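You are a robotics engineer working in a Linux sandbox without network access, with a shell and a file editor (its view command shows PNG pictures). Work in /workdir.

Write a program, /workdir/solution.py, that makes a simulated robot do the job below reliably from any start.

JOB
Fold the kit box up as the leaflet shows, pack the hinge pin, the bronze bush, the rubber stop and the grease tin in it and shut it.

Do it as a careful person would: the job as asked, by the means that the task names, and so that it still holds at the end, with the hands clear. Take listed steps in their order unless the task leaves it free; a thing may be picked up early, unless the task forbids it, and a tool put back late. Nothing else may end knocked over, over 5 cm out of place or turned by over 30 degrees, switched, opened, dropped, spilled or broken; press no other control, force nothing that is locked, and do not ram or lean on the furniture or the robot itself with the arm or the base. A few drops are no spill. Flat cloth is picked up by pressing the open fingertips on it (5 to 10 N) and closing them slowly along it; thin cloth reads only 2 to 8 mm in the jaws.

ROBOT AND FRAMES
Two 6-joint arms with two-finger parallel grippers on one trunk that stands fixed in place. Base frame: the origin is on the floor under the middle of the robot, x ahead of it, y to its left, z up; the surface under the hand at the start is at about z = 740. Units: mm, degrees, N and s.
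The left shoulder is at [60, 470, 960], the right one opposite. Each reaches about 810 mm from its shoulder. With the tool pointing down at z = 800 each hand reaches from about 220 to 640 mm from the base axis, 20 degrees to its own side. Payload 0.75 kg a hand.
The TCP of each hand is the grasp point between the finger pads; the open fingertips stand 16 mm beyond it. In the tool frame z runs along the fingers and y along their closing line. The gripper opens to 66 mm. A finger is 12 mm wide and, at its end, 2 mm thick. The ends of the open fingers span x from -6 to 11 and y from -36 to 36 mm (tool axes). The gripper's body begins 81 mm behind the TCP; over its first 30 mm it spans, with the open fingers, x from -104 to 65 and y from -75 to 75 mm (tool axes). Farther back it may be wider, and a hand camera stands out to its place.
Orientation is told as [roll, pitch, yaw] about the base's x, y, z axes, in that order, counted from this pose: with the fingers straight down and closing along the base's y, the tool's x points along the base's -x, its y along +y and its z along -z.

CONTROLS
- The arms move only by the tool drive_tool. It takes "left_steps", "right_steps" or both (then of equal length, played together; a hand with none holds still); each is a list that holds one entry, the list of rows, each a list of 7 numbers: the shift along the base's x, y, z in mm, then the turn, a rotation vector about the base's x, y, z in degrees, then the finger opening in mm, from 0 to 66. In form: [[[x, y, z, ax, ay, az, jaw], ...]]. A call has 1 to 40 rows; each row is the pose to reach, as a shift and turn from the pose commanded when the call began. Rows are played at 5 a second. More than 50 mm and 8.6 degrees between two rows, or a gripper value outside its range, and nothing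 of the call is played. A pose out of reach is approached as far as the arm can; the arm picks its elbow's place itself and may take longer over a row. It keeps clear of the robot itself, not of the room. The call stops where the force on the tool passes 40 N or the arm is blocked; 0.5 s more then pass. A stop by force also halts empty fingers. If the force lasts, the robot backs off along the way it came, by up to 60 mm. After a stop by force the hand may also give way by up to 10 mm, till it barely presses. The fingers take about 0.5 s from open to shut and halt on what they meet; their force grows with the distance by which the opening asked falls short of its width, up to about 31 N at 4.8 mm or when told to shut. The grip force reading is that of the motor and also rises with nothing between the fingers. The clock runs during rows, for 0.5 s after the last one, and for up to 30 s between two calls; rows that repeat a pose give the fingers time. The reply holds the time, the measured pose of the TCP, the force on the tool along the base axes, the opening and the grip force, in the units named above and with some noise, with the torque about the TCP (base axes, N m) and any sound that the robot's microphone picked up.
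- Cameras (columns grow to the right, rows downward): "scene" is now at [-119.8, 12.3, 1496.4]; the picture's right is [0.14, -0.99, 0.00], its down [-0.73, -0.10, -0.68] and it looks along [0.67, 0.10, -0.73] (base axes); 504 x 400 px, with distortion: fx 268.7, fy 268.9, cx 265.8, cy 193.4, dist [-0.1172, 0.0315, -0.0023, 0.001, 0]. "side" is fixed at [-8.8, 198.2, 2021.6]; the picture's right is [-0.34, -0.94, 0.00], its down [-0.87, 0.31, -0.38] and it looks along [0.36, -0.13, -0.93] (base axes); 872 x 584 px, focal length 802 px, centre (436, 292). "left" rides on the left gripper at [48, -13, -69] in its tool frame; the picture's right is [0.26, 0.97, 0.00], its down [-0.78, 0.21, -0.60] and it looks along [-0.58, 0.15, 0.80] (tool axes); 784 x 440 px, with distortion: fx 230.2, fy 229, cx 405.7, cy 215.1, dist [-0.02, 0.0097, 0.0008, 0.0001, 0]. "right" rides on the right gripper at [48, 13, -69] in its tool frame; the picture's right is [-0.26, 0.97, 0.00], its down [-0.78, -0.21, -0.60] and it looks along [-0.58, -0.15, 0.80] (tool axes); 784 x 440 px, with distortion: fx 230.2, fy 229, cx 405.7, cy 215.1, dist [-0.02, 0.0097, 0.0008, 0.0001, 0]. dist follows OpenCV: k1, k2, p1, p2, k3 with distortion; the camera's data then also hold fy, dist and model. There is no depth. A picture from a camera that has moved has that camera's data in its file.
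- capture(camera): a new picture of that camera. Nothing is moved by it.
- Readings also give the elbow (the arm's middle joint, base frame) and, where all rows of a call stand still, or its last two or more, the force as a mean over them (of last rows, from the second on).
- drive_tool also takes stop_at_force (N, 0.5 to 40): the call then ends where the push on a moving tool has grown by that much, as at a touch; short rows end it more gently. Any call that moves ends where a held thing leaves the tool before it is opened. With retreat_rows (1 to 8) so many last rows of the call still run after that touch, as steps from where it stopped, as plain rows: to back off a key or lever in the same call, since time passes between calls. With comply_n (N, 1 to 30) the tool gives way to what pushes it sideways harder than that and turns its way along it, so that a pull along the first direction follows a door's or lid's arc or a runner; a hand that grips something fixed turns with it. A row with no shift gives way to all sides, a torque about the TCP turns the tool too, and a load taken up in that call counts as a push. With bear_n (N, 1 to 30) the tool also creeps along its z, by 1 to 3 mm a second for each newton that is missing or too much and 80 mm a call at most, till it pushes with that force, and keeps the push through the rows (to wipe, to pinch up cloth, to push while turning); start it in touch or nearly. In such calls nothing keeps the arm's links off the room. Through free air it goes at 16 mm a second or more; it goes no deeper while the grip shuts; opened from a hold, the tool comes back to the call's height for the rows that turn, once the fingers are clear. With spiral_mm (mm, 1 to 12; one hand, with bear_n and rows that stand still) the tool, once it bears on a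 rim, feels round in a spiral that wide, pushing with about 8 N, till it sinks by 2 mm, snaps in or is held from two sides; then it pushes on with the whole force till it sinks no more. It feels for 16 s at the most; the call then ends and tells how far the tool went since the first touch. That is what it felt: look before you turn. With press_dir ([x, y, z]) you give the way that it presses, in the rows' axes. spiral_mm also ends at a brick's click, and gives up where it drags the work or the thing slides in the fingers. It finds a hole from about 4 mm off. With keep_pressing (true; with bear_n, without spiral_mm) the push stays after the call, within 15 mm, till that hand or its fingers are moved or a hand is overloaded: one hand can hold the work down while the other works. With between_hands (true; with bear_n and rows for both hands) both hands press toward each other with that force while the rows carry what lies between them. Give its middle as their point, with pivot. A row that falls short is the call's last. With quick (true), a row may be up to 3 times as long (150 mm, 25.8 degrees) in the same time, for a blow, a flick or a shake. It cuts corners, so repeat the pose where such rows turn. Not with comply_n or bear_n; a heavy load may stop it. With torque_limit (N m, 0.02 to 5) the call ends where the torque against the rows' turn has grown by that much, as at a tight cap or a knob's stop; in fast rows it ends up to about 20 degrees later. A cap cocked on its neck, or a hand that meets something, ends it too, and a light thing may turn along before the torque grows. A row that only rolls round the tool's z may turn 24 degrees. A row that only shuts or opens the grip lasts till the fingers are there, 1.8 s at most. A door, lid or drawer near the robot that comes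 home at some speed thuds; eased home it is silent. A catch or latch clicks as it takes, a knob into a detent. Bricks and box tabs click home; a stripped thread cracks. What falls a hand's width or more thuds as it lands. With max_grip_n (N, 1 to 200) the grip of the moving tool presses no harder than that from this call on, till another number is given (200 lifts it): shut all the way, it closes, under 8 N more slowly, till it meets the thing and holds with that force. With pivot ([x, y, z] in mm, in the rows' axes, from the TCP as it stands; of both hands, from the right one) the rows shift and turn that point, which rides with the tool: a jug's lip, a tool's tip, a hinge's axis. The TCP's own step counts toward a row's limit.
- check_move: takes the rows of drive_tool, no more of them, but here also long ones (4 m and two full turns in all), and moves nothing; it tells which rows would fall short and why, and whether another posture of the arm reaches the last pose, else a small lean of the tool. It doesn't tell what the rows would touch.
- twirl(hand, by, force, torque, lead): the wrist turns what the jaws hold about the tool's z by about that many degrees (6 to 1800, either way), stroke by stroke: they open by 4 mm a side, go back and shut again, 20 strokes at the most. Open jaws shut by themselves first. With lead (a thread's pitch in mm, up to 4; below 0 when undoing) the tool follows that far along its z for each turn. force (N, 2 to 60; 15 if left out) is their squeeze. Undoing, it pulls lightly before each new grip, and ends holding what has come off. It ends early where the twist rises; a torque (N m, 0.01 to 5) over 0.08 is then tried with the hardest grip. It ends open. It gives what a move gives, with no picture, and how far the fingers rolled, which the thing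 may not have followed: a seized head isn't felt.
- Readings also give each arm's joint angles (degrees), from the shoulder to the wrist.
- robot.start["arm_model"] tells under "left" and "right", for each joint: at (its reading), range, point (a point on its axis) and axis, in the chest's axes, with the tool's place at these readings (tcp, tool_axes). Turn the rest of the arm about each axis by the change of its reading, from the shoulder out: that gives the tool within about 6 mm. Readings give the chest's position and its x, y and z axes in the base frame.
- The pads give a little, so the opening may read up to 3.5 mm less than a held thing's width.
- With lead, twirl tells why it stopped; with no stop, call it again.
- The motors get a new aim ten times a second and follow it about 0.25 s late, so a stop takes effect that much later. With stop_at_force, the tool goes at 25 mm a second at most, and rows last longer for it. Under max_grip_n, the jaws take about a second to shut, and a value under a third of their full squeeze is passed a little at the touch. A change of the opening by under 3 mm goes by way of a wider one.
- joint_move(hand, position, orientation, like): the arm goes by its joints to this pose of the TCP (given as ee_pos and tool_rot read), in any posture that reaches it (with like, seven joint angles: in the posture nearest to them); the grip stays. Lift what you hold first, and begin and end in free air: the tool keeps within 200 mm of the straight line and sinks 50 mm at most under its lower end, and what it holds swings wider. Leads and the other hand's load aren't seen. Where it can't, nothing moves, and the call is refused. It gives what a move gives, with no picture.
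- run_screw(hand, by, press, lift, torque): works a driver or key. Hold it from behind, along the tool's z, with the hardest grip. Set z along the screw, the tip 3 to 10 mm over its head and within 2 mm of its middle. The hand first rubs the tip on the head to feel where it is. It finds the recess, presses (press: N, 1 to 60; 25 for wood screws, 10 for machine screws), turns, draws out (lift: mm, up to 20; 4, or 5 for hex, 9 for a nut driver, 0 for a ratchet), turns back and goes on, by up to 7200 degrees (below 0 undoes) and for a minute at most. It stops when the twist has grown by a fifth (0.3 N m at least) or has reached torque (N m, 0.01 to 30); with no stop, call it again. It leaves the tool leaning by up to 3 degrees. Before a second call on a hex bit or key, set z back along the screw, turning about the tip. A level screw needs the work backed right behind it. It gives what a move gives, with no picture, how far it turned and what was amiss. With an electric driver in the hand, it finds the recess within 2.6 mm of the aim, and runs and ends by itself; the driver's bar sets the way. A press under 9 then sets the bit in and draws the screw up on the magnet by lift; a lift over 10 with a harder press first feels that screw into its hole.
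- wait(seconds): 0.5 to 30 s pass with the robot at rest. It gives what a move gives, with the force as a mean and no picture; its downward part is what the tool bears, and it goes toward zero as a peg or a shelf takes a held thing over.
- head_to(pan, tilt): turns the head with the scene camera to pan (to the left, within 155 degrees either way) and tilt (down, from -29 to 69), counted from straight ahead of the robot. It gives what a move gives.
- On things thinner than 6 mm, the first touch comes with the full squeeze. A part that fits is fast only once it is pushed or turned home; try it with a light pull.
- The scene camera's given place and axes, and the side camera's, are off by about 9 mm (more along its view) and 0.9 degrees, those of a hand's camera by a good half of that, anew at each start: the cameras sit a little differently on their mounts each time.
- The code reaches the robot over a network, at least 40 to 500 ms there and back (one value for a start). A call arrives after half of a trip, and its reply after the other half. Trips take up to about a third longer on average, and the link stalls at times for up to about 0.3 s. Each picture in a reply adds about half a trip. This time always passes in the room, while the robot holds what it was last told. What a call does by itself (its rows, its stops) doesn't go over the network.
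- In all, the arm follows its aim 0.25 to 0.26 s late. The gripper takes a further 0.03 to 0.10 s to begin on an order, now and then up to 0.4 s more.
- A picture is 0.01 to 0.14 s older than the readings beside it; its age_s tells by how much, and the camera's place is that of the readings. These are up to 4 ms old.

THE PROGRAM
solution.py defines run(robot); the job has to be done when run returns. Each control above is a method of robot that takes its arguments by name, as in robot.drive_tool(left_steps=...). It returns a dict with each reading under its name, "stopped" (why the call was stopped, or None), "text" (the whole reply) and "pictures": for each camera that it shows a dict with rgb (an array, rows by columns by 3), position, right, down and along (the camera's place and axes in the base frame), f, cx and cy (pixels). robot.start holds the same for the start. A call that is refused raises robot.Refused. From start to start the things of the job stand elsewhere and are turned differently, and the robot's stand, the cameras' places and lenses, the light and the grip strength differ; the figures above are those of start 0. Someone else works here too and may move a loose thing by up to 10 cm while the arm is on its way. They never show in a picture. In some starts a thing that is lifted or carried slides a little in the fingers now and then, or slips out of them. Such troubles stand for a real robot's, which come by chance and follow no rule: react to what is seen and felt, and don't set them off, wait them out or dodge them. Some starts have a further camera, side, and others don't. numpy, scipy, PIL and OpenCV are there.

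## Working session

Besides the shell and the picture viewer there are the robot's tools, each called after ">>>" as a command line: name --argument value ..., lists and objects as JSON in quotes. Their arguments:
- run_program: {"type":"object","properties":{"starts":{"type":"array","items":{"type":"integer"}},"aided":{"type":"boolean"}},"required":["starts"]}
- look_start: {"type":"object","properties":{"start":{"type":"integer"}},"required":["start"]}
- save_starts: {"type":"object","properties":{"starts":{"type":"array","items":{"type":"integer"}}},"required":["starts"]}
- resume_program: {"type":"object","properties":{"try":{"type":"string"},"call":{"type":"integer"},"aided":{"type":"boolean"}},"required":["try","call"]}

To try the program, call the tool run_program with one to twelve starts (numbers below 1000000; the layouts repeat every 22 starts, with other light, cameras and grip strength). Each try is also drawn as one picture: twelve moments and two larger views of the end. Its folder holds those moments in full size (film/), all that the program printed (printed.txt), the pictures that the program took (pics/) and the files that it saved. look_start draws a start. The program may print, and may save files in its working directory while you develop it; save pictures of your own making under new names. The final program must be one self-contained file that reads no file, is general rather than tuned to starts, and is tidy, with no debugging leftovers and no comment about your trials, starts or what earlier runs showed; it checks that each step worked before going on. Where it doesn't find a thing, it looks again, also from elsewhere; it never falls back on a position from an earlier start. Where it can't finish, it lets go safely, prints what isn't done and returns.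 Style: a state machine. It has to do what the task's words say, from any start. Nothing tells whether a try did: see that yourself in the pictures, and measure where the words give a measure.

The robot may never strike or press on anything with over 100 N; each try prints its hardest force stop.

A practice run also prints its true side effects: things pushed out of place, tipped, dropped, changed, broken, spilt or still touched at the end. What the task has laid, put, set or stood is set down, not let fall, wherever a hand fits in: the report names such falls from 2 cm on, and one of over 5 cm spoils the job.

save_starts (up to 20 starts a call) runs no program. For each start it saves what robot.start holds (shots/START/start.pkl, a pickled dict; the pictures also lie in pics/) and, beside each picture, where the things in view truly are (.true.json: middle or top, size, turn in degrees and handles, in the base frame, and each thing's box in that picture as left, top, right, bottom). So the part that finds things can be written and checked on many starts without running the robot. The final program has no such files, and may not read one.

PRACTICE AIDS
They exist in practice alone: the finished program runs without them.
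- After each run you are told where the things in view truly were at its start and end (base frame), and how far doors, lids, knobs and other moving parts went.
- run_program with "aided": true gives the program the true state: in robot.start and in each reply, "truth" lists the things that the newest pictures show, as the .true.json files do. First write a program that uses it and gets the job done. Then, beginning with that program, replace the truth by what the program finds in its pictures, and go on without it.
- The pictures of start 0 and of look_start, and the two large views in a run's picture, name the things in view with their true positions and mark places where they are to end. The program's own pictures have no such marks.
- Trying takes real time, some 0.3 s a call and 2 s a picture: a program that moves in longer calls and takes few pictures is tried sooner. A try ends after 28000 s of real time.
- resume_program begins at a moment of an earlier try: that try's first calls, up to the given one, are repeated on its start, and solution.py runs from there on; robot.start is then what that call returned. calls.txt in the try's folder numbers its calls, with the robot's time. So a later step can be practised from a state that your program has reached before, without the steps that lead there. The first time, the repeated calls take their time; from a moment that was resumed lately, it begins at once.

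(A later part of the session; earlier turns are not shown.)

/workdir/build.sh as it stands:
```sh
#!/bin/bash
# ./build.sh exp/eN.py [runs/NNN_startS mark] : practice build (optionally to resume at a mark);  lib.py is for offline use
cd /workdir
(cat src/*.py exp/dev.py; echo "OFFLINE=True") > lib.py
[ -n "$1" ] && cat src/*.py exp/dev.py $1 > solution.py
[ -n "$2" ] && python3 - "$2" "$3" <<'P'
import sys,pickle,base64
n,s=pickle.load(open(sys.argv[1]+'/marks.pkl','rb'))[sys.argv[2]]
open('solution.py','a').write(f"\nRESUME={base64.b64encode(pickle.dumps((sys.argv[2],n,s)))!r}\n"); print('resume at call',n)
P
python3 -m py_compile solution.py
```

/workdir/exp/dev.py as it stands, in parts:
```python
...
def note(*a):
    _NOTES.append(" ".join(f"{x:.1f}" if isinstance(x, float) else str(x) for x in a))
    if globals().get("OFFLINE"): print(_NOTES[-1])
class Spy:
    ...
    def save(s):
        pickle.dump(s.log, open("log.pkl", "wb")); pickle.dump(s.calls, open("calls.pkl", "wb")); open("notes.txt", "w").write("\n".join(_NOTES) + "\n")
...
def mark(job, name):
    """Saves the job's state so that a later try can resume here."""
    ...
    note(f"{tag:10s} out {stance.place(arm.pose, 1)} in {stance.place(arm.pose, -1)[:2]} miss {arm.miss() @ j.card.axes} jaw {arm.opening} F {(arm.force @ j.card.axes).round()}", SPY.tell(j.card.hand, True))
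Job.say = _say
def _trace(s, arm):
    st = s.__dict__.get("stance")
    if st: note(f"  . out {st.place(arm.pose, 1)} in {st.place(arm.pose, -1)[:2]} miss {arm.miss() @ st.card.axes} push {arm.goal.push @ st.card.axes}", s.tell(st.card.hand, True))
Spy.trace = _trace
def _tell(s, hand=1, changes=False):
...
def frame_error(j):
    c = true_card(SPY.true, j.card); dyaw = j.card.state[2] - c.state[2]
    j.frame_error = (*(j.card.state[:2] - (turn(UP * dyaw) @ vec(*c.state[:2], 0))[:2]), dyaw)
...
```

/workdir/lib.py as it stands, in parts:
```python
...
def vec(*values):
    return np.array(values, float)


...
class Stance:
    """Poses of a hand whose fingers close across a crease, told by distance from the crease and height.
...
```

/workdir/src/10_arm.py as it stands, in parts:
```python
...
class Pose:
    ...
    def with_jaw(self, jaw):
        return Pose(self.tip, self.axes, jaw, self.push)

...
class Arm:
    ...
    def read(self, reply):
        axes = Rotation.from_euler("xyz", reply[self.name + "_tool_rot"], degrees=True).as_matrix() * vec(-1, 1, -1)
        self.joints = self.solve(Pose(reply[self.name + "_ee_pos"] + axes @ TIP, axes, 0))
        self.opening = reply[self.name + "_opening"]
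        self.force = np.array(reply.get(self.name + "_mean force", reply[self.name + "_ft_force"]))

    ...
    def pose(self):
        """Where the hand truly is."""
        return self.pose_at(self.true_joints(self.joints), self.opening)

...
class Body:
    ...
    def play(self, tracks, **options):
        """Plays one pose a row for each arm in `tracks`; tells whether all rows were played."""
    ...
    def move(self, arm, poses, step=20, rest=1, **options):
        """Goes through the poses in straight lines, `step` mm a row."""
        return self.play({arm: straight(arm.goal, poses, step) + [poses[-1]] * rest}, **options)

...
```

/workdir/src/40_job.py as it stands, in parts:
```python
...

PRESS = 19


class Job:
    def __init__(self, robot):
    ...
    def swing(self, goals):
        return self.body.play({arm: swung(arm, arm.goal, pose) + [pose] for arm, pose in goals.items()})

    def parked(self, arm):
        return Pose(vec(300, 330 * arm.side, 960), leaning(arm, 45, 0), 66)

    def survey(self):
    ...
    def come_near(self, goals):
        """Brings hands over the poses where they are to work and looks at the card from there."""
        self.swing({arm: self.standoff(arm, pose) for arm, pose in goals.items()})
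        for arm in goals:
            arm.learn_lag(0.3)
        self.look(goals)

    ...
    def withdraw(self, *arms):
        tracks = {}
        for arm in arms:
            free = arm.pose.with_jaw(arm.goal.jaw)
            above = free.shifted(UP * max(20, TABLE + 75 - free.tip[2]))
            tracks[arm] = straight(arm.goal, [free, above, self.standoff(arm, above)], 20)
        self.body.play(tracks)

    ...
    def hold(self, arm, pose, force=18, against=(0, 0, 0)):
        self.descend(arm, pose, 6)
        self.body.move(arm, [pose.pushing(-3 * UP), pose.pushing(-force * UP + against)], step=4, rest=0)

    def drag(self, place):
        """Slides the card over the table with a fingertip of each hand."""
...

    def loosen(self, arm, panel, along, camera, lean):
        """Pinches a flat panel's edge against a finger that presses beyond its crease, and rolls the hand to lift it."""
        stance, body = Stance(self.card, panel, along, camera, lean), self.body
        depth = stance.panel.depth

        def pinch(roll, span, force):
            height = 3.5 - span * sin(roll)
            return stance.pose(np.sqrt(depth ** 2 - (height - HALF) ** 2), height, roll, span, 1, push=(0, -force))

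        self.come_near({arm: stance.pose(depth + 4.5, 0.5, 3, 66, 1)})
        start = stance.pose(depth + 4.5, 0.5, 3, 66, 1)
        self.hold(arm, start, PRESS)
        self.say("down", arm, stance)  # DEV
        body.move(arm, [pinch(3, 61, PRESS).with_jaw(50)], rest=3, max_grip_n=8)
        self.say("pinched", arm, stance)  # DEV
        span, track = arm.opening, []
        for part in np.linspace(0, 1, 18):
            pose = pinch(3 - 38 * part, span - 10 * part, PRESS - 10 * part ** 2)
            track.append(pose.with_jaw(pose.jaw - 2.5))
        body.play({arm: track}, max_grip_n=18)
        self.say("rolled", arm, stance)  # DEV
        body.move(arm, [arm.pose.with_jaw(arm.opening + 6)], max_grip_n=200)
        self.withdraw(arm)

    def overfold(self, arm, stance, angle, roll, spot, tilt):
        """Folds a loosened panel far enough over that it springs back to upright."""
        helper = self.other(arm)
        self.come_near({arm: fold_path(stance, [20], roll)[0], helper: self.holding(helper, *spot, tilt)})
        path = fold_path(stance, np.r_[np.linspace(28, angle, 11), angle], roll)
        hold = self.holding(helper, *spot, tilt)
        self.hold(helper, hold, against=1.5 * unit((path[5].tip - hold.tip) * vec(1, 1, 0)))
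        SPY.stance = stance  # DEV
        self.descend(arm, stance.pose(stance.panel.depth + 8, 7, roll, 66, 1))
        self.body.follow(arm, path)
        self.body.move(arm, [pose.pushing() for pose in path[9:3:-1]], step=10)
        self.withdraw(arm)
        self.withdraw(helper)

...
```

>>> run_program --starts '[13,7]' --aided true

```text
start 13: the program ran to its end; ended at 440 s after 315 calls; force stops 0; side effects: none; picture: runs/018_start13/film.png
truly, at the start (base frame, mm): kit box middle [455.0, -109.0, 741.0], turned 5.0 degrees; hinge pin middle [421.0, -362.0, 750.0], turned 17.0 degrees; kit box inside top [455.0, -108.0, 743.0], turned 5.0 degrees; bronze bush middle [277.0, -309.0, 750.0], turned -140.0 degrees; rubber stop middle [362.0, 298.0, 750.0], turned -116.0 degrees; grease tin middle [318.0, 422.0, 750.0], turned -96.0 degrees; kit box left lid wing middle [331.0, 80.0, 741.0], turned to 0.0 degrees (shut 90.0, open 0.0); kit box lid middle [436.0, 87.0, 741.0], turned to 0.0 degrees (shut 90.0, open 0.0); kit box left back ear middle [330.0, -20.0, 741.0], turned to 0.0 degrees (shut 90.0, open 0.0); kit box lid flap middle [427.0, 178.0, 741.0], turned to 0.0 degrees (shut 90.0, open 0.0); kit box left front ear middle [349.0, -223.0, 741.0], turned to -0.0 degrees (shut 90.0, open 0.0); kit box back wall middle [445.0, -9.0, 741.0], turned to -0.0 degrees (shut 90.0, open 0.0); kit box left side middle [339.0, -121.0, 741.0], turned to 0.0 degrees (shut 90.0, open 0.0); kit box front wall middle [465.0, -210.0, 741.0], turned to -0.0 degrees (shut 90.0, open 0.0); kit box wall top middle [467.0, -238.0, 741.0], turned to -0.0 degrees (shut 90.0, open 0.0); kit box inner wall middle [470.0, -265.0, 741.0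], turned to 0.0 degrees (shut 90.0, open 0.0)
truly, at the end (base frame, mm): kit box middle [428.0, -48.0, 742.0], turned -2.0 degrees; hinge pin middle [421.0, -362.0, 750.0], turned 17.0 degrees; kit box inside top [429.0, -47.0, 743.0], turned -2.0 degrees; bronze bush middle [277.0, -309.0, 750.0], turned -140.0 degrees; rubber stop middle [362.0, 298.0, 750.0], turned -116.0 degrees; grease tin middle [318.0, 422.0, 750.0], turned -96.0 degrees; kit box right back ear middle [504.0, 24.0, 774.0], turned to 88.4 degrees (shut 90.0, open 0.0); kit box back wall middle [431.0, 53.0, 742.0], turned to 0.0 degrees (shut 90.0, open 0.0); kit box front wall middle [426.0, -150.0, 742.0], turned to 0.0 degrees (shut 90.0, open 0.0); kit box wall top middle [425.0, -177.0, 742.0], turned to -0.2 degrees (shut 90.0, open 0.0); kit box right front ear middle [498.0, -123.0, 774.0], turned to 90.1 degrees (shut 90.0, open 0.0); kit box inner wall middle [424.0, -204.0, 745.0], turned to 9.5 degrees (shut 90.0, open 0.0); kit box lid middle [434.0, 149.0, 742.0], turned to -0.1 degrees (shut 90.0, open 0.0); kit box left front ear middle [310.0, -147.0, 745.0], turned to 0.0 degrees (shut 90.0, open 0.0); kit box left back ear middle [316.0, 56.0, 745.0], turned to 0.0 degrees (shut 90.0, open 0.0); kit box right side middle [528.0, -51.0, 765.0], turned to 70.7 degrees (shut 90.0, open 0.0)
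truly, parts that move: kit box left lid wing turns from 90 (shut) to 0 (open) degrees: 0 at the start, 0 to 8.1 on the way, 8.1 at the end; kit box lid turns from 90 (shut) to 0 (open) degrees: 0 at the start, -0.1 to 0.2 on the way, -0.1 at the end; kit box left back ear turns from 90 (shut) to 0 (open) degrees: 0 at the start, 0 to 0.1 on the way, 0 at the end; kit box lid flap turns from 90 (shut) to 0 (open) degrees: 0 at the start, 0 to 13.9 on the way, 13.9 at the end; kit box left front ear turns from 90 (shut) to 0 (open) degrees: -0 at the start, -0 to 0.1 on the way, 0 at the end; kit box back wall turns from 90 (shut) to 0 (open) degrees: -0 at the start, -0.2 to 0.1 on the way, 0 at the end; kit box left side turns from 90 (shut) to 0 (open) degrees: 0 at the start, 0 to 8 on the way, 7.9 at the end; kit box front wall turns from 90 (shut) to 0 (open) degrees: -0 at the start, -0.2 to 0.2 on the way, 0 at the end

start 7: the program ran to its end; ended at 514 s after 329 calls; force stops 1, the hardest at 40 N; side effects: kit box is still touched; kit box right side is still touched; kit box right back ear is still touched; picture: runs/018_start7/film.png
truly, at the start (base frame, mm): kit box middle [432.0, -84.0, 741.0], turned -1.0 degrees; hinge pin middle [478.0, -337.0, 750.0], turned 81.0 degrees; kit box inside top [432.0, -82.0, 743.0], turned -1.0 degrees; bronze bush middle [440.0, -486.0, 750.0], turned -165.0 degrees; rubber stop middle [397.0, 404.0, 750.0], turned -94.0 degrees; grease tin middle [635.0, 325.0, 750.0], turned -130.0 degrees; kit box wall top middle [431.0, -213.0, 741.0], turned to -0.0 degrees (shut 90.0, open 0.0); kit box front wall middle [431.0, -185.0, 741.0], turned to -0.0 degrees (shut 90.0, open 0.0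); kit box inner wall middle [430.0, -241.0, 741.0], turned to -0.0 degrees (shut 90.0, open 0.0); kit box left front ear middle [315.0, -185.0, 741.0], turned to -0.0 degrees (shut 90.0, open 0.0); kit box left lid wing middle [329.0, 118.0, 741.0], turned to 0.0 degrees (shut 90.0, open 0.0); kit box right front ear middle [547.0, -188.0, 741.0], turned to -0.0 degrees (shut 90.0, open 0.0); kit box left side middle [316.0, -83.0, 741.0], turned to 0.0 degrees (shut 90.0, open 0.0); kit box lid middle [435.0, 113.0, 741.0], turned to 0.0 degrees (shut 90.0, open 0.0); kit box left back ear middle [317.0, 18.0, 741.0], turned to 0.0 degrees (shut 90.0, open 0.0); kit box right side middle [548.0, -86.0, 741.0], turned to 0.0 degrees (shut 90.0, open 0.0)
truly, at the end (base frame, mm): kit box middle [436.0, -70.0, 741.0], turned 1.0 degrees; hinge pin middle [478.0, -337.0, 750.0], turned 81.0 degrees; kit box inside top [436.0, -69.0, 743.0], turned 1.0 degrees; bronze bush middle [440.0, -486.0, 750.0], turned -165.0 degrees; rubber stop middle [397.0, 404.0, 750.0], turned -94.0 degrees; grease tin middle [635.0, 325.0, 750.0], turned -130.0 degrees; kit box right back ear middle [525.0, -23.0, 767.0], turned to 167.3 degrees (shut 90.0, open 0.0); kit box right side middle [531.0, -70.0, 766.0], turned to 82.1 degrees (shut 90.0, open 0.0); kit box left side middle [341.0, -71.0, 766.0], turned to 80.7 degrees (shut 90.0, open 0.0); kit box front wall middle [437.0, -172.0, 742.0], turned to 0.9 degrees (shut 90.0, open 0.0); kit box back wall middle [435.0, 31.0, 742.0], turned to 0.0 degrees (shut 90.0, open 0.0); kit box wall top middle [438.0, -200.0, 742.0], turned to 0.9 degrees (shut 90.0, open 0.0); kit box left back ear middle [340.0, 29.0, 766.0], turned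 to 0.7 degrees (shut 90.0, open 0.0); kit box left front ear middle [333.0, -172.0, 764.0], turned to -17.7 degrees (shut 90.0, open 0.0); kit box right front ear middle [533.0, -172.0, 766.0], turned to -1.1 degrees (shut 90.0, open 0.0); kit box inner wall middle [438.0, -227.0, 746.0], turned to 7.5 degrees (shut 90.0, open 0.0)
truly, parts that move: kit box wall top turns from 90 (shut) to 0 (open) degrees: -0 at the start, -0 to 14.7 on the way, 0.9 at the end; kit box front wall turns from 90 (shut) to 0 (open) degrees: -0 at the start, -0.2 to 1.8 on the way, 0.9 at the end; kit box inner wall turns from 90 (shut) to 0 (open) degrees: -0 at the start, -0.6 to 27.5 on the way, 7.5 at the end; kit box left front ear turns from 90 (shut) to 0 (open) degrees: -0 at the start, -32.8 to 0.1 on the way, -17.7 at the end; kit box left lid wing turns from 90 (shut) to 0 (open) degrees: 0 at the start, 0 to 7.2 on the way, 7.2 at the end; kit box right front ear turns from 90 (shut) to 0 (open) degrees: -0 at the start, -1.8 to 0.1 on the way, -1.1 at the end; kit box left side turns from 90 (shut) to 0 (open) degrees: 0 at the start, 0 to 148.7 on the way, 80.7 at the end; kit box lid turns from 90 (shut) to 0 (open) degrees: 0 at the start, -0.1 to 0.1 on the way, -0.1 at the end
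```

```bash
cd /workdir; sed -i 's/notes.txt; done/notes.txt | sed -E "s\/ +\/ \/g; s\/\\[ \/[\/g; s\/\\. \/ \/g; s\/\\.\\]\/]\/g"; done/' nt.sh; cat nt.sh; ./nt.sh | cut -c1-200
```

```text
#!/bin/bash
cd /workdir; n=$(ls runs | tail -1 | cut -c1-3); for d in runs/${n}_*; do echo == $d; grep -vE "^(cal|left \[|right \[|\[[0-9], [0-9]\])" $d/notes.txt | sed -E "s/ +/ /g; s/\[ /[/g; s/\. / /g; s/\.\]/]/g"; done
== runs/018_start13
== drag @30 t=43.7 #30 box 455,-109,5 
== c_ns @44 t=62.1 #44 box 432,-55,0 
down out [54.3 2 1.6] in [-11.1 5.3] miss [0.5 1.8 -1.4] jaw 65.5 F [3 2 21] #50 box 432,-55,0 
pinched out [53.3 1.9 1.7] in [-8.6 4.9] miss [3.3 1.8 -1.5] jaw 62.0 F [-6 -8 25] #51 box 430,-55,0 
rolled out [31.7 33 1 ] in [-8.3 5.8] miss [-4.9 1.1 -1 ] jaw 48.4 F [-5 -6 12] #52 box 429,-55,0 
near side 0.1 #56 box 430,-54,0 
down out [55.2 2 1.2] in [-10.3 5.3] miss [1.4 1.2 -1.4] jaw 65.5 F [4 2 23] #61 box 430,-54,0 
pinched out [49.4 2.1 1.5] in [-7.1 4.9] miss [2.1 1.3 -1.6] jaw 56.6 F [-5 -5 24] #62 box 427,-54,0 
rolled out [34.3 29.9 -0.6] in [-1.2 5.8] miss [-4.7 -0.6 -1 ] jaw 42.9 F [2 0 11] #63 box 429,-54,0 ns=8
near side 8.0 #67 box 430,-53,0 ns=8
== c_fs @67 t=96.6 #67 box 430,-53,0 ns=8
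down out [53.7 2.8 1.5] in [-11.8 5.8] miss [0.1 1.7 -2.1] jaw 65.5 F [-6 -2 20] #76 box 432,-53,0 
pinched out [52.2 3.1 2.6] in [-8.3 5.4] miss [-2.9 2.6 -2.4] jaw 60.5 F [6 5 12] #77 box 432,-53,0 
rolled out [34.6 32.4 2.8] in [-4.9 5.9] miss [3.1 2.7 -1.2] jaw 47.6 F [3 1 7] #78 box 433,-52,-1 
far side 0.2 #82 box 432,-52,-1 ns=8
down out [54.8 3 1 ] in [-10.7 6.1] miss [-1 1.2 -2.3] jaw 65.5 F [-10 -5 22] #88 box 432,-52,-1 
pinched out [51.8 2.8 1.8] in [-5.5 5 ] miss [-4.1 1.9 -2 ] jaw 57.3 F [14 8 13] #89 box 434,-52,-1 
rolled out [36.6 30.6 2.3] in [0 6] miss [2.3 2.2 -1.2] jaw 44.1 F [1 3 10] #90 box 434,-51,-2 fs=8
far side 7.5 #94 box 433,-51,-2 fs=8 ns=8
== c_in @94 t=130.6 #94 box 433,-51,-2 fs=8 ns=8
down out [50.5 1.4 -0.9] in [-14.9 4.6] miss [-0.7 0.8 -0.7] jaw 65.5 F [-1 -1 24] #99 box 433,-51,-2 
pinched out [50.4 1.5 -1 ] in [-12 4.3] miss [-0.9 4.2 -1 ] jaw 62.4 F [-7 -7 25] #100 box 433,-53,-2 
rolled out [28.6 34.2 -1.8] in [-12.6 6.1] miss [-2 -2.8 -1.6] jaw 49.9 F [-2 -2 11] #101 box 434,-54,-2 
inner 1.0 #105 box 435,-52,-2 fs=8 ns=8
down out [50.8 1.4 1 ] in [-14.6 4.7] miss [1.2 1 -0.8] jaw 65.5 F [1 0 22] #110 box 435,-52,-2 
pinched out [47.2 1.5 1.1] in [-11.2 4.2] miss [1.2 3 -0.9] jaw 58.5 F [-6 -6 24] #111 box 435,-54,-2 
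rolled out [31.9 33.6 -1.4] in [-8.8 6.1] miss [-1.7 -3 -2.4] jaw 49.1 F [-9 -8 15] #112 box 437,-51,-2 inner=31 rim=10
inner 9.7 #116 box 439,-48,-2 fs=8 inner=10 ns=8
== c_nw @116 t=162.8 #116 box 439,-48,-2 fs=8 inner=10 ns=8
down out [47.6 -0.4 0.8] in [-18.2 2.5] miss [1.9 -0.8 1.2] jaw 65.9 F [-1 2 20] #122 box 438,-48,-2 
pinched out [41.5 -0.3 0.9] in [-17.3 2.4] miss [1.3 -0.8 0.9] jaw 58.9 F [-5 6 21] #123 box 437,-48,-2 
rolled out [24.4 29.4 0.4] in [-13.7 3.7] miss [-3 -0.4 1 ] jaw 46.0 F [-9 6 11] #124 box 438,-48,-2 nw=8
near wing 8.0 #128 box 439,-49,-2 inner=10 ns=8 nw=8
== c_fw @128 t=180.3 #128 box 439,-49,-2 inner=10 ns=8 nw=8
down out [46.7 0.9 0.2] in [-18.8 3.7] miss [-1.1 -0.4 -0.1] jaw 65.5 F [2 -2 21] #135 box 439,-49,-2 
pinched out [44.1 1.2 0.6] in [-16 3.4] miss [-3.2 -0.7 -0.4] jaw 60.1 F [13 -7 12] #136 box 441,-49,-2 
rolled out [24.5 29.5 6.8] in [-15.6 3.2] miss [2.6 -6.7 1.5] jaw 48.0 F [4 0 6] #137 box 441,-48,-2 fw=6
far wing 6.0 #141 box 441,-48,-2 fs=8 fw=6 nw=8
down out [45.8 1 1.5] in [-19.6 4 ] miss [-0.3 -1.6 -0.3] jaw 65.5 F [6 -2 22] #147 box 441,-48,-2 
pinched out [43.5 1.3 1.6] in [-16.1 3.5] miss [-2.9 -1.8 -0.5] jaw 59.7 F [12 -5 13] #148 box 442,-48,-2 
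rolled out [25 29 7.7] in [-14.3 2.9] miss [2.2 -7.7 1.8] jaw 47.2 F [4 0 8] #149 box 441,-47,-1 fw=8
far wing 7.8 #153 box 441,-46,-1 fs=8 fw=8 nw=8
== c_fl @153 t=211.9 #153 box 441,-46,-1 fs=8 fw=8 nw=8
down out [46.8 -0 3.2] in [-19 3] miss [3.3 -2.3 0.7] jaw 65.9 F [-3 2 26] #158 box 441,-46,-1 
pinched out [47 0.1 3 ] in [-14.9 2.5] miss [3 -6.5 0.6] jaw 62.0 F [-12 9 29] #159 box 441,-44,-1 
rolled out [22.2 32 1.2] in [-17.6 4.5] miss [1.4 0.6 0.2] jaw 48.4 F [-11 11 16] #160 box 443,-46,-1 
flap 0.3 #164 box 444,-48,-1 fw=8 inner=10 nw=8
down out [43.6 0.5 0.8] in [-21.8 4.1] miss [1.2 0.7 -0.1] jaw 65.5 F [-1 0 18] #172 box 444,-48,-1 
pinched out [43.4 0.5 0.3] in [-12.8 2.9] miss [0.4 -5.8 0.2] jaw 56.2 F [-4 5 20] #173 box 445,-46,-1 
rolled out [27.6 28.8 -1.1] in [-8.3 4.6] miss [-1.1 -0.5 0 ] jaw 43.3 F [-11 10 12] #174 box 445,-47,-1 flap=14
flap 13.9 #178 box 445,-50,-2 fw=8 flap=14 inner=10 nw=8
== drag2 @178 t=245.4 #178 box 445,-50,-2 fw=8 flap=14 inner=10 nw=8
== o_ns @192 t=261.0 #192 box 433,-49,0 fs=8 fw=8 flap=14 inner=10 nw=8
  out [47.4 11 -2.7] in [-18.3 16.3] miss [5.2 -3.1 0.6] push [0.2 0 0.3] #200 box 433,-49,0 
  out [29.7 20.2 1.9] in [-36 26.4] miss [-6.6 2.2 -1.1] push [1 -0.8 1.3] #201 box 433,-49,0 
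  out [23.6 25.9 1.6] in [-42 31.8] miss [-4.8 1.9 -0.1] push [0.7 -0.7 1.4] #202 box 433,-49,0 
  out [13.3 31.7 2.2] in [-52.3 37.9] miss [-5.8 2.4 -1.4] push [0.6 -1 2 ] #203 box 433,-49,0 
  out [2.7 34.2 1.3] in [-62.9 40.4] miss [-6 1.4 -1.4] push [0.8 -0.6 1 ] #204 box 433,-49,0 
  out [-4 33.3 1.9] in [-69.6 39.5] miss [-5.2 2.1 0.5] push [0.5 -0.9 0.4] #205 box 432,-49,0 
  out [-8.2 32.8 3 ] in [-73.9 38.6] miss [-2.3 3.1 0.7] push [-0.2 -1.6 0.8] #206 box 432,-49,0 
  out [-13.3 30.2 0.7] in [-79 35.8] miss [-0.6 0.7 1.3] push [-0.2 -0.9 -0.2] #207 box 432,-49,0 
  out [-16 26.5 0.4] in [-81.7 31.4] miss [2.8 0.2 2 ] push [-1.2 -1.3 0 ] #208 box 432,-49,0 
  out [-17.9 22 0 ] in [-83.6 26.8] miss [6.2 -0.3 1.8] push [-1.6 -1.3 0 ] #209 box 432,-49,0 
  out [-23.9 15.7 -2.1] in [-89.6 20.6] miss [4.4 -2.4 2.3] push [-1 -0.3 -1 ] #210 box 432,-49,0 
  out [-28 16.1 -0.7] in [-93.7 21.3] miss [0.3 -0.8 1.8] push [-1 -1.2 0.6] #211 box 432,-49,0 
== o_fs @214 t=290.1 #214 box 432,-49,0 fs=8 fw=8 inner=10 ns=8
  out [49.7 11.7 4.2] in [-16 16.5] miss [-7.5 3.8 0.1] push [-0.2 -0 0.3] #225 box 432,-49,0 fs=12
  out [44.4 21.7 6.8] in [-21.3 26.5] miss [-8.2 6.3 -1.9] push [-2.5 -1 1.8] #226 box 431,-49,-1 fs=24
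  out [38.7 29.3 8.5] in [-27 34.2] miss [-10.2 8 -3 ] push [-3.9 -0.7 1.5] #227 box 429,-50,-2 fs=34
  out [20.5 36.2 1.3] in [-45.2 41.6] miss [-1.3 1.4 -5.5] push [-5.5 -0 0.5] #228 box 429,-50,-2 fs=63
  out [0.9 30.6 -5.6] in [-64.7 36.8] miss [7.9 -4.9 2.2] push [-4.9 1.6 -2.9] #229 box 429,-50,-2 fs=87
  out [-8.8 29.9 -5.8] in [-74.3 36.5] miss [9.9 -5 3.7] push [-4.7 1.5 -3 ] #230 box 429,-50,-2 fs=107
  out [-15.2 28.6 -5.7] in [-80.8 35.1] miss [9.3 -5 4.5] push [-4 1.5 -3 ] #231 box 429,-50,-2 fs=120
  out [-19 30.5 -4.5] in [-84.6 36.6] miss [6.3 -4 0.8] push [-3.3 1 -2.4] #232 box 429,-50,-2 fs=124
  out [-21.5 29.5 -3.3] in [-87.2 34.7] miss [2.6 -2.9 -1.2] push [-1.9 1 -3.2] #233 box 429,-50,-2 fs=129
  out [-23.5 26.7 -1.1] in [-89.2 31.8] miss [-0.6 -1.1 -3.1] push [-0.9 0.9 -4.5] #234 box 429,-50,-2 fs=134
  out [-20.8 23.3 2 ] in [-86.6 27.5] miss [-7.4 1.7 -5 ] push [0.2 1.2 -6.4] #235 box 429,-50,-2 
  out [-21.3 22.6 1.8] in [-87.1 26.6] miss [-6.9 1.7 -4.2] push [-0.6 1.1 -8.1] #236 box 429,-50,-2 fbe=-4 ffe=-4 fs=137
== e_nb @239 t=319.6 #239 box 429,-50,-2 fs=76 inner=10 nw=8
ear out [25.9 27.2 11.1] in [-29.1 27.1] miss [-1.1 -1.2 -0.2] jaw 55.0 F [-6 10 2] #248 box 430,-49,-2 
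ear out [16.6 27.5 -29.4] in [-23.2 27.5] miss [-1.3 -0.7 -0.5] jaw 39.8 F [-6 11 2] #249 box 430,-49,-2 
ear out [5.4 27.7 -31.3] in [-2 27.7] miss [-1.3 -0.8 -0.7] jaw 7.4 F [2 -2 -0] #250 box 430,-49,-2 
== e_fb @253 t=342.7 #253 box 430,-49,-2 fs=76 inner=10 ns=8 nw=8
ear out [34 26.9 16.8] in [-21 26.6] miss [-7 -6.4 0.2] jaw 55.0 F [-13 11 4] #262 box 430,-49,-2 fbe=69 fs=85
ear out [18.3 27.2 -27.3] in [-21.5 27.3] miss [-0.4 -2.6 -0.3] jaw 39.8 F [-16 13 4] #263 box 430,-49,-2 fbe=137 fs=69
ear out [7.8 28.8 -30.9] in [-0.8 28.8] miss [-0.5 -1.1 -1.8] jaw 8.6 F [-16 12 4] #264 box 430,-49,-2 fbe=172 fs=80
== e_nf @267 t=364.2 #267 box 430,-49,-2 fbe=88 fs=72 fw=8 inner=10 ns=8
ear out [24.8 27.1 10 ] in [-30.2 27 ] miss [-2.2 0.2 -0.1] jaw 55.0 F [-4 -6 3] #276 box 429,-48,-2 
ear out [15.5 27.4 -30.2] in [-24.3 27.3] miss [-2.4 -0 -0.3] jaw 39.8 F [-5 -7 2] #277 box 429,-48,-2 
ear out [5.2 25 -30.5] in [-2.2 25 ] miss [-1.5 1.5 2 ] jaw 7.4 F [5 4 -3] #278 box 429,-48,-2 
== e_ff @281 t=387.4 #281 box 429,-48,-2 fbe=88 fs=72 inner=10 ns=8
ear out [29 27.7 14.2] in [-25.6 27.5] miss [-2.2 4 -0.6] jaw 54.6 F [-9 -7 2] #288 box 429,-48,-2 ffe=79 fs=80
ear out [20.3 29.3 -27.4] in [-19.5 29.3] miss [-2.4 2.6 -2.3] jaw 39.8 F [-12 -8 2] #289 box 429,-48,-2 ffe=140 fs=70
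ear out [9.4 30.4 -28.9] in [0.8 30.5] miss [-2.1 3.1 -3.5] jaw 8.6 F [-14 -10 4] #290 box 429,-48,-2 ffe=172 fs=80
== roll @293 t=407.2 #293 box 429,-48,-2 fbe=88 ffe=90 fs=71 inner=10 ns=8
roll out [102.9 8.2 -4 ] in [102.9 8.2] miss [-4 8.9 2.3] jaw 0.0 F [-8 -8 5] #300 box 429,-48,-2 
roll out [74.5 47.3 -0.1] in [74.5 47.3] miss [-0.1 -1.8 -1 ] jaw 0.0 F [-1 -1 -6] #301 box 429,-48,-2 
roll out [37.1 74.8 2.1] in [37.1 74.8] miss [2.1 -4.9 -2.9] jaw 0.0 F [-1 -0 -6] #302 box 429,-48,-2 
roll out [1.8 80.9 4.9] in [1.8 80.9] miss [4.9 -8.6 -4 ] jaw 0.0 F [-7 -4 1] #303 box 429,-48,-2 
roll out [9.2 44.8 8.1] in [-26.9 70.8] miss [8.6 -10.8 -4.1] jaw 44.5 F [-6 -5 4] #304 box 429,-48,-2 
roll out [-8.3 34 8.7] in [-44.6 55.4] miss [9.1 -12.6 -2.7] jaw 42.1 F [-7 -6 2] #305 box 429,-48,-2 
roll out [-13.3 32.1 8.3] in [-50 42.7] miss [8.6 -14.9 -3.2] jaw 38.2 F [-7 -7 2] #306 box 429,-48,-2 
roll out [-13.9 30.3 8.7] in [-44.2 32.6] miss [9 -15.5 -3.3] jaw 30.4 F [-8 -8 2] #307 box 429,-48,-2 
roll out [-13.7 24.5 7.3] in [-34.4 24.9] miss [7.5 -15.1 -3 ] jaw 20.7 F [-7 -9 2] #308 box 429,-48,-2 
roll out [-13.5 18.4 9 ] in [-22.5 18.5] miss [9.1 -14.5 -0.4] jaw 9.0 F [7 8 -2] #309 box 429,-48,-2 
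squeezed out [-18.2 17.5 8.9] in [-18.2 17.5] miss [8.9 -14.7 0.5] jaw 0.0 F [7 8 -3] #310 box 429,-48,-2 
== end @313 t=439.8 #313 box 428,-48,-2 fbe=88 ffe=90 fs=71 inner=10
== runs/018_start7
== drag @30 t=50.3 #30 box 432,-84,-1 
== c_ns @43 t=69.3 #43 box 423,-60,-1 
down out [53.9 -0.6 2.5] in [-12 3] miss [-0.1 2.3 1 ] jaw 66.0 F [3 3 18] #49 box 423,-60,-1 
pinched out [47.7 -0.3 2.4] in [-11.7 2.9] miss [-1 2.2 0.6] jaw 59.5 F [-2 -4 20] #50 box 423,-60,-1 
rolled out [31.5 29.5 0.7] in [-6.6 3.7] miss [-6.3 0.8 1.1] jaw 46.0 F [-6 -8 10] #51 box 421,-60,-1 
near side 0.1 #55 box 422,-59,-1 
down out [54.4 -0.5 2.2] in [-11.5 3.1] miss [0.4 2 0.9] jaw 66.0 F [-0 0 22] #61 box 422,-59,-1 
pinched out [47.4 -0.2 2.6] in [-11 3.2] miss [-0.8 2.2 0.4] jaw 58.5 F [-3 -5 21] #62 box 422,-59,-1 
rolled out [32.6 29 -0.4] in [-4.8 3.8] miss [-5.8 -0.4 1 ] jaw 45.1 F [-7 -7 13] #63 box 421,-59,-1 ns=6
near side 6.2 #67 box 422,-57,-1 ns=6
down out [55.5 -0.5 3.1] in [-10.4 2.9] miss [1.5 2.9 1 ] jaw 66.0 F [-2 -5 20] #72 box 422,-57,-1 
pinched out [47.1 -0.2 3.1] in [-10.4 3 ] miss [-0.7 2.9 0.5] jaw 57.5 F [-3 -5 21] #73 box 422,-57,-1 
rolled out [36.6 29.9 1.3] in [-1.9 3.9] miss [-3.1 1.4 0.2] jaw 46.4 F [-10 -11 15] #74 box 423,-57,-1 ns=44
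near side 17.7 #78 box 425,-56,-1 ns=18
== c_fs @78 t=127.7 #78 box 425,-56,-1 ns=18
down out [53.2 2 2.3] in [-12.2 5.4] miss [0.5 2.7 -1.5] jaw 65.5 F [7 4 23] #87 box 425,-56,-1 
pinched out [51.5 2.1 2.9] in [-6 4.4] miss [-3.7 3.1 -1.4] jaw 57.6 F [11 7 13] #88 box 426,-56,-1 
rolled out [36.4 29.2 2.9] in [-0.7 4.2] miss [2.5 3.1 0.5] jaw 44.7 F [4 2 9] #89 box 428,-55,-1 
far side 0.3 #93 box 428,-55,-1 ns=18
down out [52.2 2.2 1.4] in [-13.5 5.4] miss [1.7 1.8 -1.6] jaw 65.7 F [-7 -5 23] #98 box 428,-55,-1 
pinched out [50.3 2.2 2.1] in [-7.6 4.5] miss [-2.3 2.3 -1.4] jaw 57.9 F [8 5 13] #99 box 428,-55,-1 
rolled out [36 29.3 2.1] in [-1.4 4.3] miss [2.9 2.2 0.5] jaw 45.0 F [0 1 9] #100 box 431,-54,-1 
far side 1.5 #104 box 431,-54,-1 ns=18
down out [54.2 2 2.4] in [-11.1 5.2] miss [-0.5 2.4 -1.4] jaw 65.3 F [1 0 24] #111 box 431,-54,-1 
pinched out [51.8 2.2 2.5] in [-5.6 4.5] miss [-4.1 2.5 -1.5] jaw 57.5 F [11 7 14] #112 box 432,-54,-1 
rolled out [37.5 29.1 3.5] in [0.9 4.4] miss [1.3 3.4 0.4] jaw 44.2 F [4 3 9] #113 box 432,-53,-1 fs=7
far side 7.3 #117 box 431,-53,-1 fs=7 ns=18
== c_in @117 t=187.4 #117 box 431,-53,-1 fs=7 ns=18
down out [50.2 0.7 1.7] in [-15.2 3.6] miss [1.8 0.5 0.1] jaw 65.5 F [-5 -2 22] #122 box 431,-53,-1 
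pinched out [48.7 0.7 1.5] in [-12.4 3.1] miss [1.6 3.1 -0 ] jaw 61.1 F [-6 -6 25] #123 box 431,-55,-1 
rolled out [29.4 31 -1.4] in [-9.1 4.3] miss [-1.5 -1.9 0.5] jaw 46.9 F [-10 -13 16] #124 box 432,-52,-1 
inner -0.6 #128 box 433,-50,-1 fs=7 ns=18
down out [50.6 0.8 0.2] in [-15 3.9] miss [0.3 0.8 -0.1] jaw 65.7 F [4 2 22] #133 box 433,-50,-1 
pinched out [50.3 0.8 0.2] in [-11.4 3.3] miss [0.3 4.4 -0.2] jaw 61.8 F [-7 -7 24] #134 box 434,-52,-1 
rolled out [32 32 -2.3] in [-8.3 4.5] miss [-2.4 0.5 0.1] jaw 48.8 F [-9 -12 13] #135 box 434,-49,-1 inner=2
inner 2.1 #139 box 435,-48,-1 fs=7 inner=2 ns=18
down out [52.3 0.7 1.7] in [-13 3.5] miss [1.8 2.6 0.1] jaw 65.3 F [-1 -0 24] #148 box 435,-48,-1 
pinched out [48.8 0.6 1.8] in [-10.5 3.1] miss [1.8 4.1 0 ] jaw 59.4 F [-7 -6 24] #149 box 436,-50,-1 
rolled out [34.7 32.6 -1.7] in [-6.1 4.7] miss [-2 0.6 -1 ] jaw 49.4 F [-12 -11 14] #150 box 436,-47,0 inner=28 rim=15
inner 7.4 #154 box 438,-45,0 fs=7 inner=7 ns=18
== c_nw @154 t=245.4 #154 box 438,-45,0 fs=7 inner=7 ns=18
down out [47.8 -0.8 2.7] in [-17.9 2.3] miss [2.1 -2.7 1.4] jaw 65.8 F [4 -3 21] #160 box 438,-45,0 
pinched out [42.7 -0.3 2.9] in [-15.7 2.2] miss [2.7 -2.8 1 ] jaw 58.4 F [-4 3 23] #161 box 436,-45,0 
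rolled out [25 28.5 1.6] in [-12.1 3.2] miss [-2.4 -1.7 1.5] jaw 44.9 F [-8 6 12] #162 box 437,-45,0 nw=7
near wing 7.1 #166 box 438,-46,0 inner=7 ns=18 nw=7
== c_fw @166 t=265.4 #166 box 438,-46,0 inner=7 ns=18 nw=7
down out [44.3 0.7 -0.9] in [-20.9 3.8] miss [1.1 0.5 -0 ] jaw 65.3 F [-1 0 21] #171 box 438,-46,0 
pinched out [42.7 1 -0.9] in [-14.5 3.2] miss [-3.3 0.6 -0.2] jaw 57.2 F [10 -4 12] #172 box 439,-46,0 
rolled out [22.8 27.3 1.6] in [-14.3 3.8] miss [5.8 -1.6 1.5] jaw 43.9 F [2 2 8] #173 box 440,-45,0 
far wing 0.1 #177 box 439,-45,0 fs=7 nw=7
down out [44.4 0.5 1.5] in [-21.1 4.5] miss [1.2 -1.8 -0.3] jaw 65.7 F [-8 4 22] #182 box 439,-45,0 
pinched out [40.6 0.9 2.5] in [-12.8 3.3] miss [-3.1 -2.6 -0.2] jaw 53.4 F [11 -5 12] #183 box 439,-45,0 
rolled out [25.6 25.7 2.1] in [-9.1 3.7] miss [5.3 -2.1 1.2] jaw 41.1 F [2 2 9] #184 box 440,-45,0 
far wing 1.2 #188 box 439,-46,0 fs=7 nw=7
down out [44.7 0.8 1.5] in [-20.7 4.4] miss [0.9 -1.9 -0.3] jaw 65.5 F [0 -0 23] #193 box 439,-46,0 
pinched out [42.3 1 2.2] in [-12.7 3.3] miss [-4 -2.4 -0.2] jaw 55.0 F [12 -6 13] #194 box 440,-45,0 
rolled out [23.4 26.1 2.6] in [-11.7 3.8] miss [6.2 -2.6 1.5] jaw 41.6 F [3 2 6] #195 box 441,-45,0 
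far wing 0.3 #199 box 440,-46,0 fs=7 nw=7
== c_fl @199 t=317.6 #199 box 440,-46,0 fs=7 nw=7
down out [45.1 -0.3 2.2] in [-20.2 3.8] miss [2.3 -0.9 0.5] jaw 65.4 F [-0 -0 26] #204 box 440,-46,0 
pinched out [45.1 -0.1 1.8] in [-8.9 2.6] miss [1.7 -8.6 0.7] jaw 54.0 F [-6 7 26] #205 box 441,-43,0 
rolled out [28.8 28.7 0.1] in [-8.1 3.9] miss [0 1 -0.2] jaw 44.5 F [-7 6 18] #206 box 442,-42,0 
flap 1.0 #210 box 444,-45,0 inner=7 nw=7
down out [44.8 0 -1.4] in [-20.8 3.5] miss [-1.3 -0.5 0.5] jaw 65.7 F [6 -4 18] #216 box 444,-45,0 
pinched out [44.4 -0 -1.5] in [-14.2 2.6] miss [-1.5 -5.6 0.6] jaw 58.6 F [-3 4 22] #217 box 444,-43,0 
rolled out [23 29.5 -1.5] in [-14.4 4.1] miss [-1.9 2.4 0.6] jaw 45.2 F [-9 9 13] #218 box 445,-43,0 
flap 1.4 #222 box 446,-46,0 inner=7 nw=7
down out [44.5 0 1.8] in [-21.3 3.4] miss [2 -0.1 0.5] jaw 65.8 F [-1 1 23] #227 box 446,-46,0 
pinched out [44.3 0 1.5] in [-14.7 2.6] miss [1.5 -5.3 0.6] jaw 59.1 F [-7 6 26] #228 box 447,-43,0 
rolled out [25.8 31 -2.2] in [-13.6 4.2] miss [-2.7 0.1 -0 ] jaw 47.7 F [-8 8 13] #229 box 448,-47,-1 flap=49
flap 21.0 #233 box 450,-51,-1 flap=21 inner=7 nw=7
== drag2 @233 t=372.8 #233 box 450,-51,-1 flap=21 inner=7 nw=7
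== o_ns @248 t=392.7 #248 box 425,-55,-1 flap=21 inner=7 ns=18 nw=7
  out [47.9 9.4 -0.5] in [-17.9 14.4] miss [5.6 -0.8 2.3] push [0.2 0 0.3] #259 box 423,-54,-1 
  out [44.9 16.4 -1 ] in [-20.9 21.2] miss [8.6 -1.5 3.4] push [1.2 -0.2 1.8] #260 box 423,-54,-1 ns=28
  out [35.7 27.2 -2.5] in [-30 32.6] miss [7.3 -3 -1.2] push [2.7 -0.6 3.5] #261 box 423,-54,-1 ns=46
  out [6.6 36.4 0.4] in [-59 43.7] miss [-12.5 1.2 -6.7] push [5.3 0.5 1.2] #262 box 423,-54,-1 ns=84
  out [2.5 34.5 0.7] in [-63.2 41.3] miss [-6.3 1.2 -2 ] push [4.9 0.9 -2.1] #263 box 423,-54,-1 ns=90
  out [-2.7 33.8 0.8] in [-68.4 39.6] miss [-3.9 1.3 0.2] push [4.6 0.6 -3 ] #264 box 423,-54,-1 ns=99
  out [-8.9 32.5 1.3] in [-74.6 38.6] miss [-3 1.6 0.9] push [4.2 0 -2.9] #265 box 423,-54,-1 ns=110
  out [-13.9 30.5 1.7] in [-79.6 36 ] miss [-1.2 2 1.1] push [3.4 -0.5 -2.8] #266 box 423,-54,-1 ns=120
  out [-19.3 27.2 1.7] in [-85.1 32.9] miss [-0.5 2 0.9] push [2.7 -0.3 -3.1] #267 box 423,-54,-1 ns=131
  out [-22.7 24.4 1.6] in [-88.5 29.6] miss [1.4 1.8 -0.8] push [2.1 0.2 -3.8] #268 box 423,-54,-1 nbe=-5 nfe=-5 ns=138
  out [-25 21.1 0.3] in [-90.7 26.4] miss [3.3 0 -3.3] push [2.7 2 -6.4] #269 box 423,-54,-1 nbe=-20 nfe=-20 ns=144
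  out [-26.4 19 0.1] in [-92.1 24.3] miss [1.9 -0.1 -1.2] push [5.1 4.6 -10.6] #270 box 423,-54,-1 nbe=-33 nfe=-33 ns=149
== o_fs @273 t=429.8 #273 box 423,-54,-1 fs=7 inner=7 nfe=-18 ns=81
  out [48.2 9.4 4.8] in [-17.6 14.9] miss [-5.9 4.3 2 ] push [-0.2 0 0.3] #286 box 423,-54,-1 fs=15 nbe=-18
  out [43 18.5 7.8] in [-22.7 24 ] miss [-6.8 7.3 1 ] push [-2.2 -0.8 2.2] #287 box 421,-55,-2 fs=27
  out [35.9 28.8 9 ] in [-29.8 34.6] miss [-7.5 8.5 -3 ] push [-3.5 -0.4 2.9] #288 box 421,-55,-2 fs=41
  out [21.3 34.9 1.6] in [-44.5 40.7] miss [-2.1 1.6 -4.5] push [-3.7 1.4 1 ] #289 box 421,-55,-2 fs=64
  out [-1.4 31.7 -8.6] in [-67.1 38.4] miss [10.2 -7.9 0.9] push [-3.7 2.6 -1.6] #290 box 421,-55,-2 fs=93
  out [-10.3 30.3 -8.7] in [-75.9 37.2] miss [11.5 -7.7 3.2] push [-3.2 2.3 -2.2] #291 box 421,-55,-2 fs=111
  out [-15.6 29.7 -7.7] in [-81.2 36.3] miss [9.7 -6.9 3.4] push [-2.7 1.8 -2.2] #292 box 421,-55,-2 fs=120
  out [-18.4 30.1 -5.1] in [-84.1 36.3] miss [5.7 -4.5 1.2] push [-2.2 0.9 -1.7] #293 box 421,-55,-2 fs=124
  out [-20.2 28.7 -1.6] in [-85.9 34.5] miss [1.3 -1.2 -0.7] push [-1.3 0.4 -2.1] #294 box 421,-55,-2 fs=128
  out [-21.1 24.2 5 ] in [-86.9 29.8] miss [-3 4.7 -0.8] push [-0.3 0.4 -3.2] #295 box 421,-55,-2 fs=134
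  out [-19.1 21.8 5.4] in [-84.9 26.2] miss [-9.2 4.9 -3.5] push [1.2 1.9 -4.9] #296 box 421,-55,-2 
  out [-19.4 21.6 5.5] in [-85.2 26 ] miss [-8.8 5 -3.3] push [0.4 2.4 -6.2] #297 box 421,-55,-2 fbe=-2 ffe=-2
== e_nb @300 t=465.9 #300 box 421,-55,-2 fs=77 inner=8 nbe=-18 ns=81
ear out [30.6 29 14.8] in [-23.5 28 ] miss [4.1 -5.1 -1.5] jaw 54.1 F [-14 22 10] #310 box 430,-65,-1 TILT 2 back=-7 front=2 nbe=19 ns=113
ear out [22.7 27.7 -28 ] in [-16.7 27 ] miss [5 -2 -0.3] jaw 39.4 F [-13 19 7] #311 box 436,-71,1 TILT 1 back=-5 ns=110
ear out [7.4 28.2 -34.2] in [0.4 28.2] miss [0.9 2.2 -1.2] jaw 7.0 F [2 -2 -1] #312 box 436,-71,1 back=0 nbe=2 ns=90
== e_fb @315 t=492.8 #315 box 436,-71,1 fs=77 inner=8 nfe=-18 ns=81 nw=7
ear out [31 20 16.6] in [-24.1 20.7] miss [-3.9 -6.2 6.7] jaw 55.2 F [-12 11 3] #327 box 436,-70,1 fbe=75 fs=82
ear out [18.5 21.1 -29.1] in [-21.8 21.6] miss [-0.3 -0.8 5.6] jaw 40.3 F [-15 12 4] #328 box 436,-70,1 fbe=141 fs=71
 !call 329: stopped in row 3 (left hand): the force on the tool passed its limit at 40 N (the readings are from after the stop); the commanded pose is now the measured one
rm: straight(arm.goal, poses, step) + [poses[-1]] * rest}, **options)
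 ~~~~~~~~~^^^^^^^^^^^^^^^^^^^^^^^^^^^^^^^^^^^^^^^^^^^^^^^^^^^^^^^^^^^^^^^^^^^^^^^^
 File "solution.py", line 235, in play
 reply = self.robot.drive_tool(**steps, **options)
 File "solution.py", line 1012, in f
 if s.abort and (r['stopped'] or 'out of reach' in r['text']): raise RuntimeError('stop')
 ^^^^^^^^^^^^^^^^^^^^^^^^^^
RuntimeError: stop
```

```bash
cd /workdir; python3 - <<'E'
p='src/40_job.py'; s=open(p).read()
a=s.index('    def loosen'); b=s.index('    def overfold')
s=s[:a]+'''    def loosen(self, arm, panel, along, camera, lean, press=19, grip=10, level=2.0, rate=3):
        """Pinches a flat panel's edge against a finger that presses beyond its crease, and rolls the hand to lift it."""
        stance, body = Stance(self.card, panel, along, camera, lean), self.body
        inner = stance.panel.depth - 62

        def pinch(roll, span, force):
            return stance.pose(inner, 3.5, roll, span, -1, push=(0, -force))

        self.come_near({arm: pinch(level, 66, 0)})
        self.hold(arm, pinch(level, 66, 0), press)
        t = self.brief(arm, stance)  # DEV
        body.play({arm: [pinch(level, 62, press).with_jaw(40)] * 4}, max_grip_n=grip)
        t += self.brief(arm, stance)  # DEV
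        span = arm.opening
        rolls = np.r_[level - 0.7, level - 1.5, level - 3:-37:-rate]
        body.play({arm: [pinch(r, span - r * r / 260, press - r * r / 200).with_jaw(40) for r in rolls]})
        self.told = t + self.brief(arm, stance)  # DEV
        body.move(arm, [arm.pose.with_jaw(arm.opening + 6)], max_grip_n=200)
        self.withdraw(arm)

'''+s[b:]
s=s.replace("PRESS = 19\n\n\n","")
open(p,'w').write(s)
p='exp/dev.py'; s=open(p).read()
s=s.replace('''Job.say = _say''','''Job.say = _say
def _brief(j, arm, st):
    o, i = st.place(arm.pose, 1), st.place(arm.pose, -1)
    return f"|{o[0] - st.panel.depth:+.0f} {i[0]:.0f} dh{o[1] - i[1]:.1f} F{arm.force[2]:.0f} "
Job.brief = _brief''')
open(p,'w').write(s)
E
cat > exp/e11.py <<'E'
def run(robot):
    j=Job(Spy(robot)); b=j.body
    F=lambda: j.front_arm; L=lambda: j.lid_arm
    def park(a): j.swing({a:j.parked(a)})
    def centre():
        place=vec(425,-50*j.card.hand,0)
        for _ in range(3):
            j.look(b.arms)
            if np.abs((j.card.state[:3]-place)*vec(1,1,3)).max()<12: break
            j.drag(place)
    k=[int(abs(robot.start['left_ee_pos'][0])*10)]
    def crack(arm,name,*a):
        k[0]+=1; opt=[dict(grip=10,rate=3),dict(grip=13,rate=3),dict(grip=10,rate=6)][k[0]%3]
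        for _ in range(2):
            j.loosen(arm,name,*a,**opt); j.look(b.arms); note(name,*opt.values(),j.told,'=>',round(j.card[name]))
            if j.card[name]>7: break
    try:
        j.survey(),frame_error(j); centre(); park(L())
        crack(F(),'near side',-15,-V,5); crack(F(),'far side',-25,-V,25); crack(F(),'inner',0,-U,0)
        park(F()); crack(L(),'near wing',15,V,5); crack(L(),'far wing',15,V,20); crack(L(),'flap',0,-U,0); mark(j,'drag2')
    except Exception: note(traceback.format_exc(limit=-4)[-300:])
    finally: SPY.save()
E
./build.sh exp/e11.py
```

```text
(no output)
```

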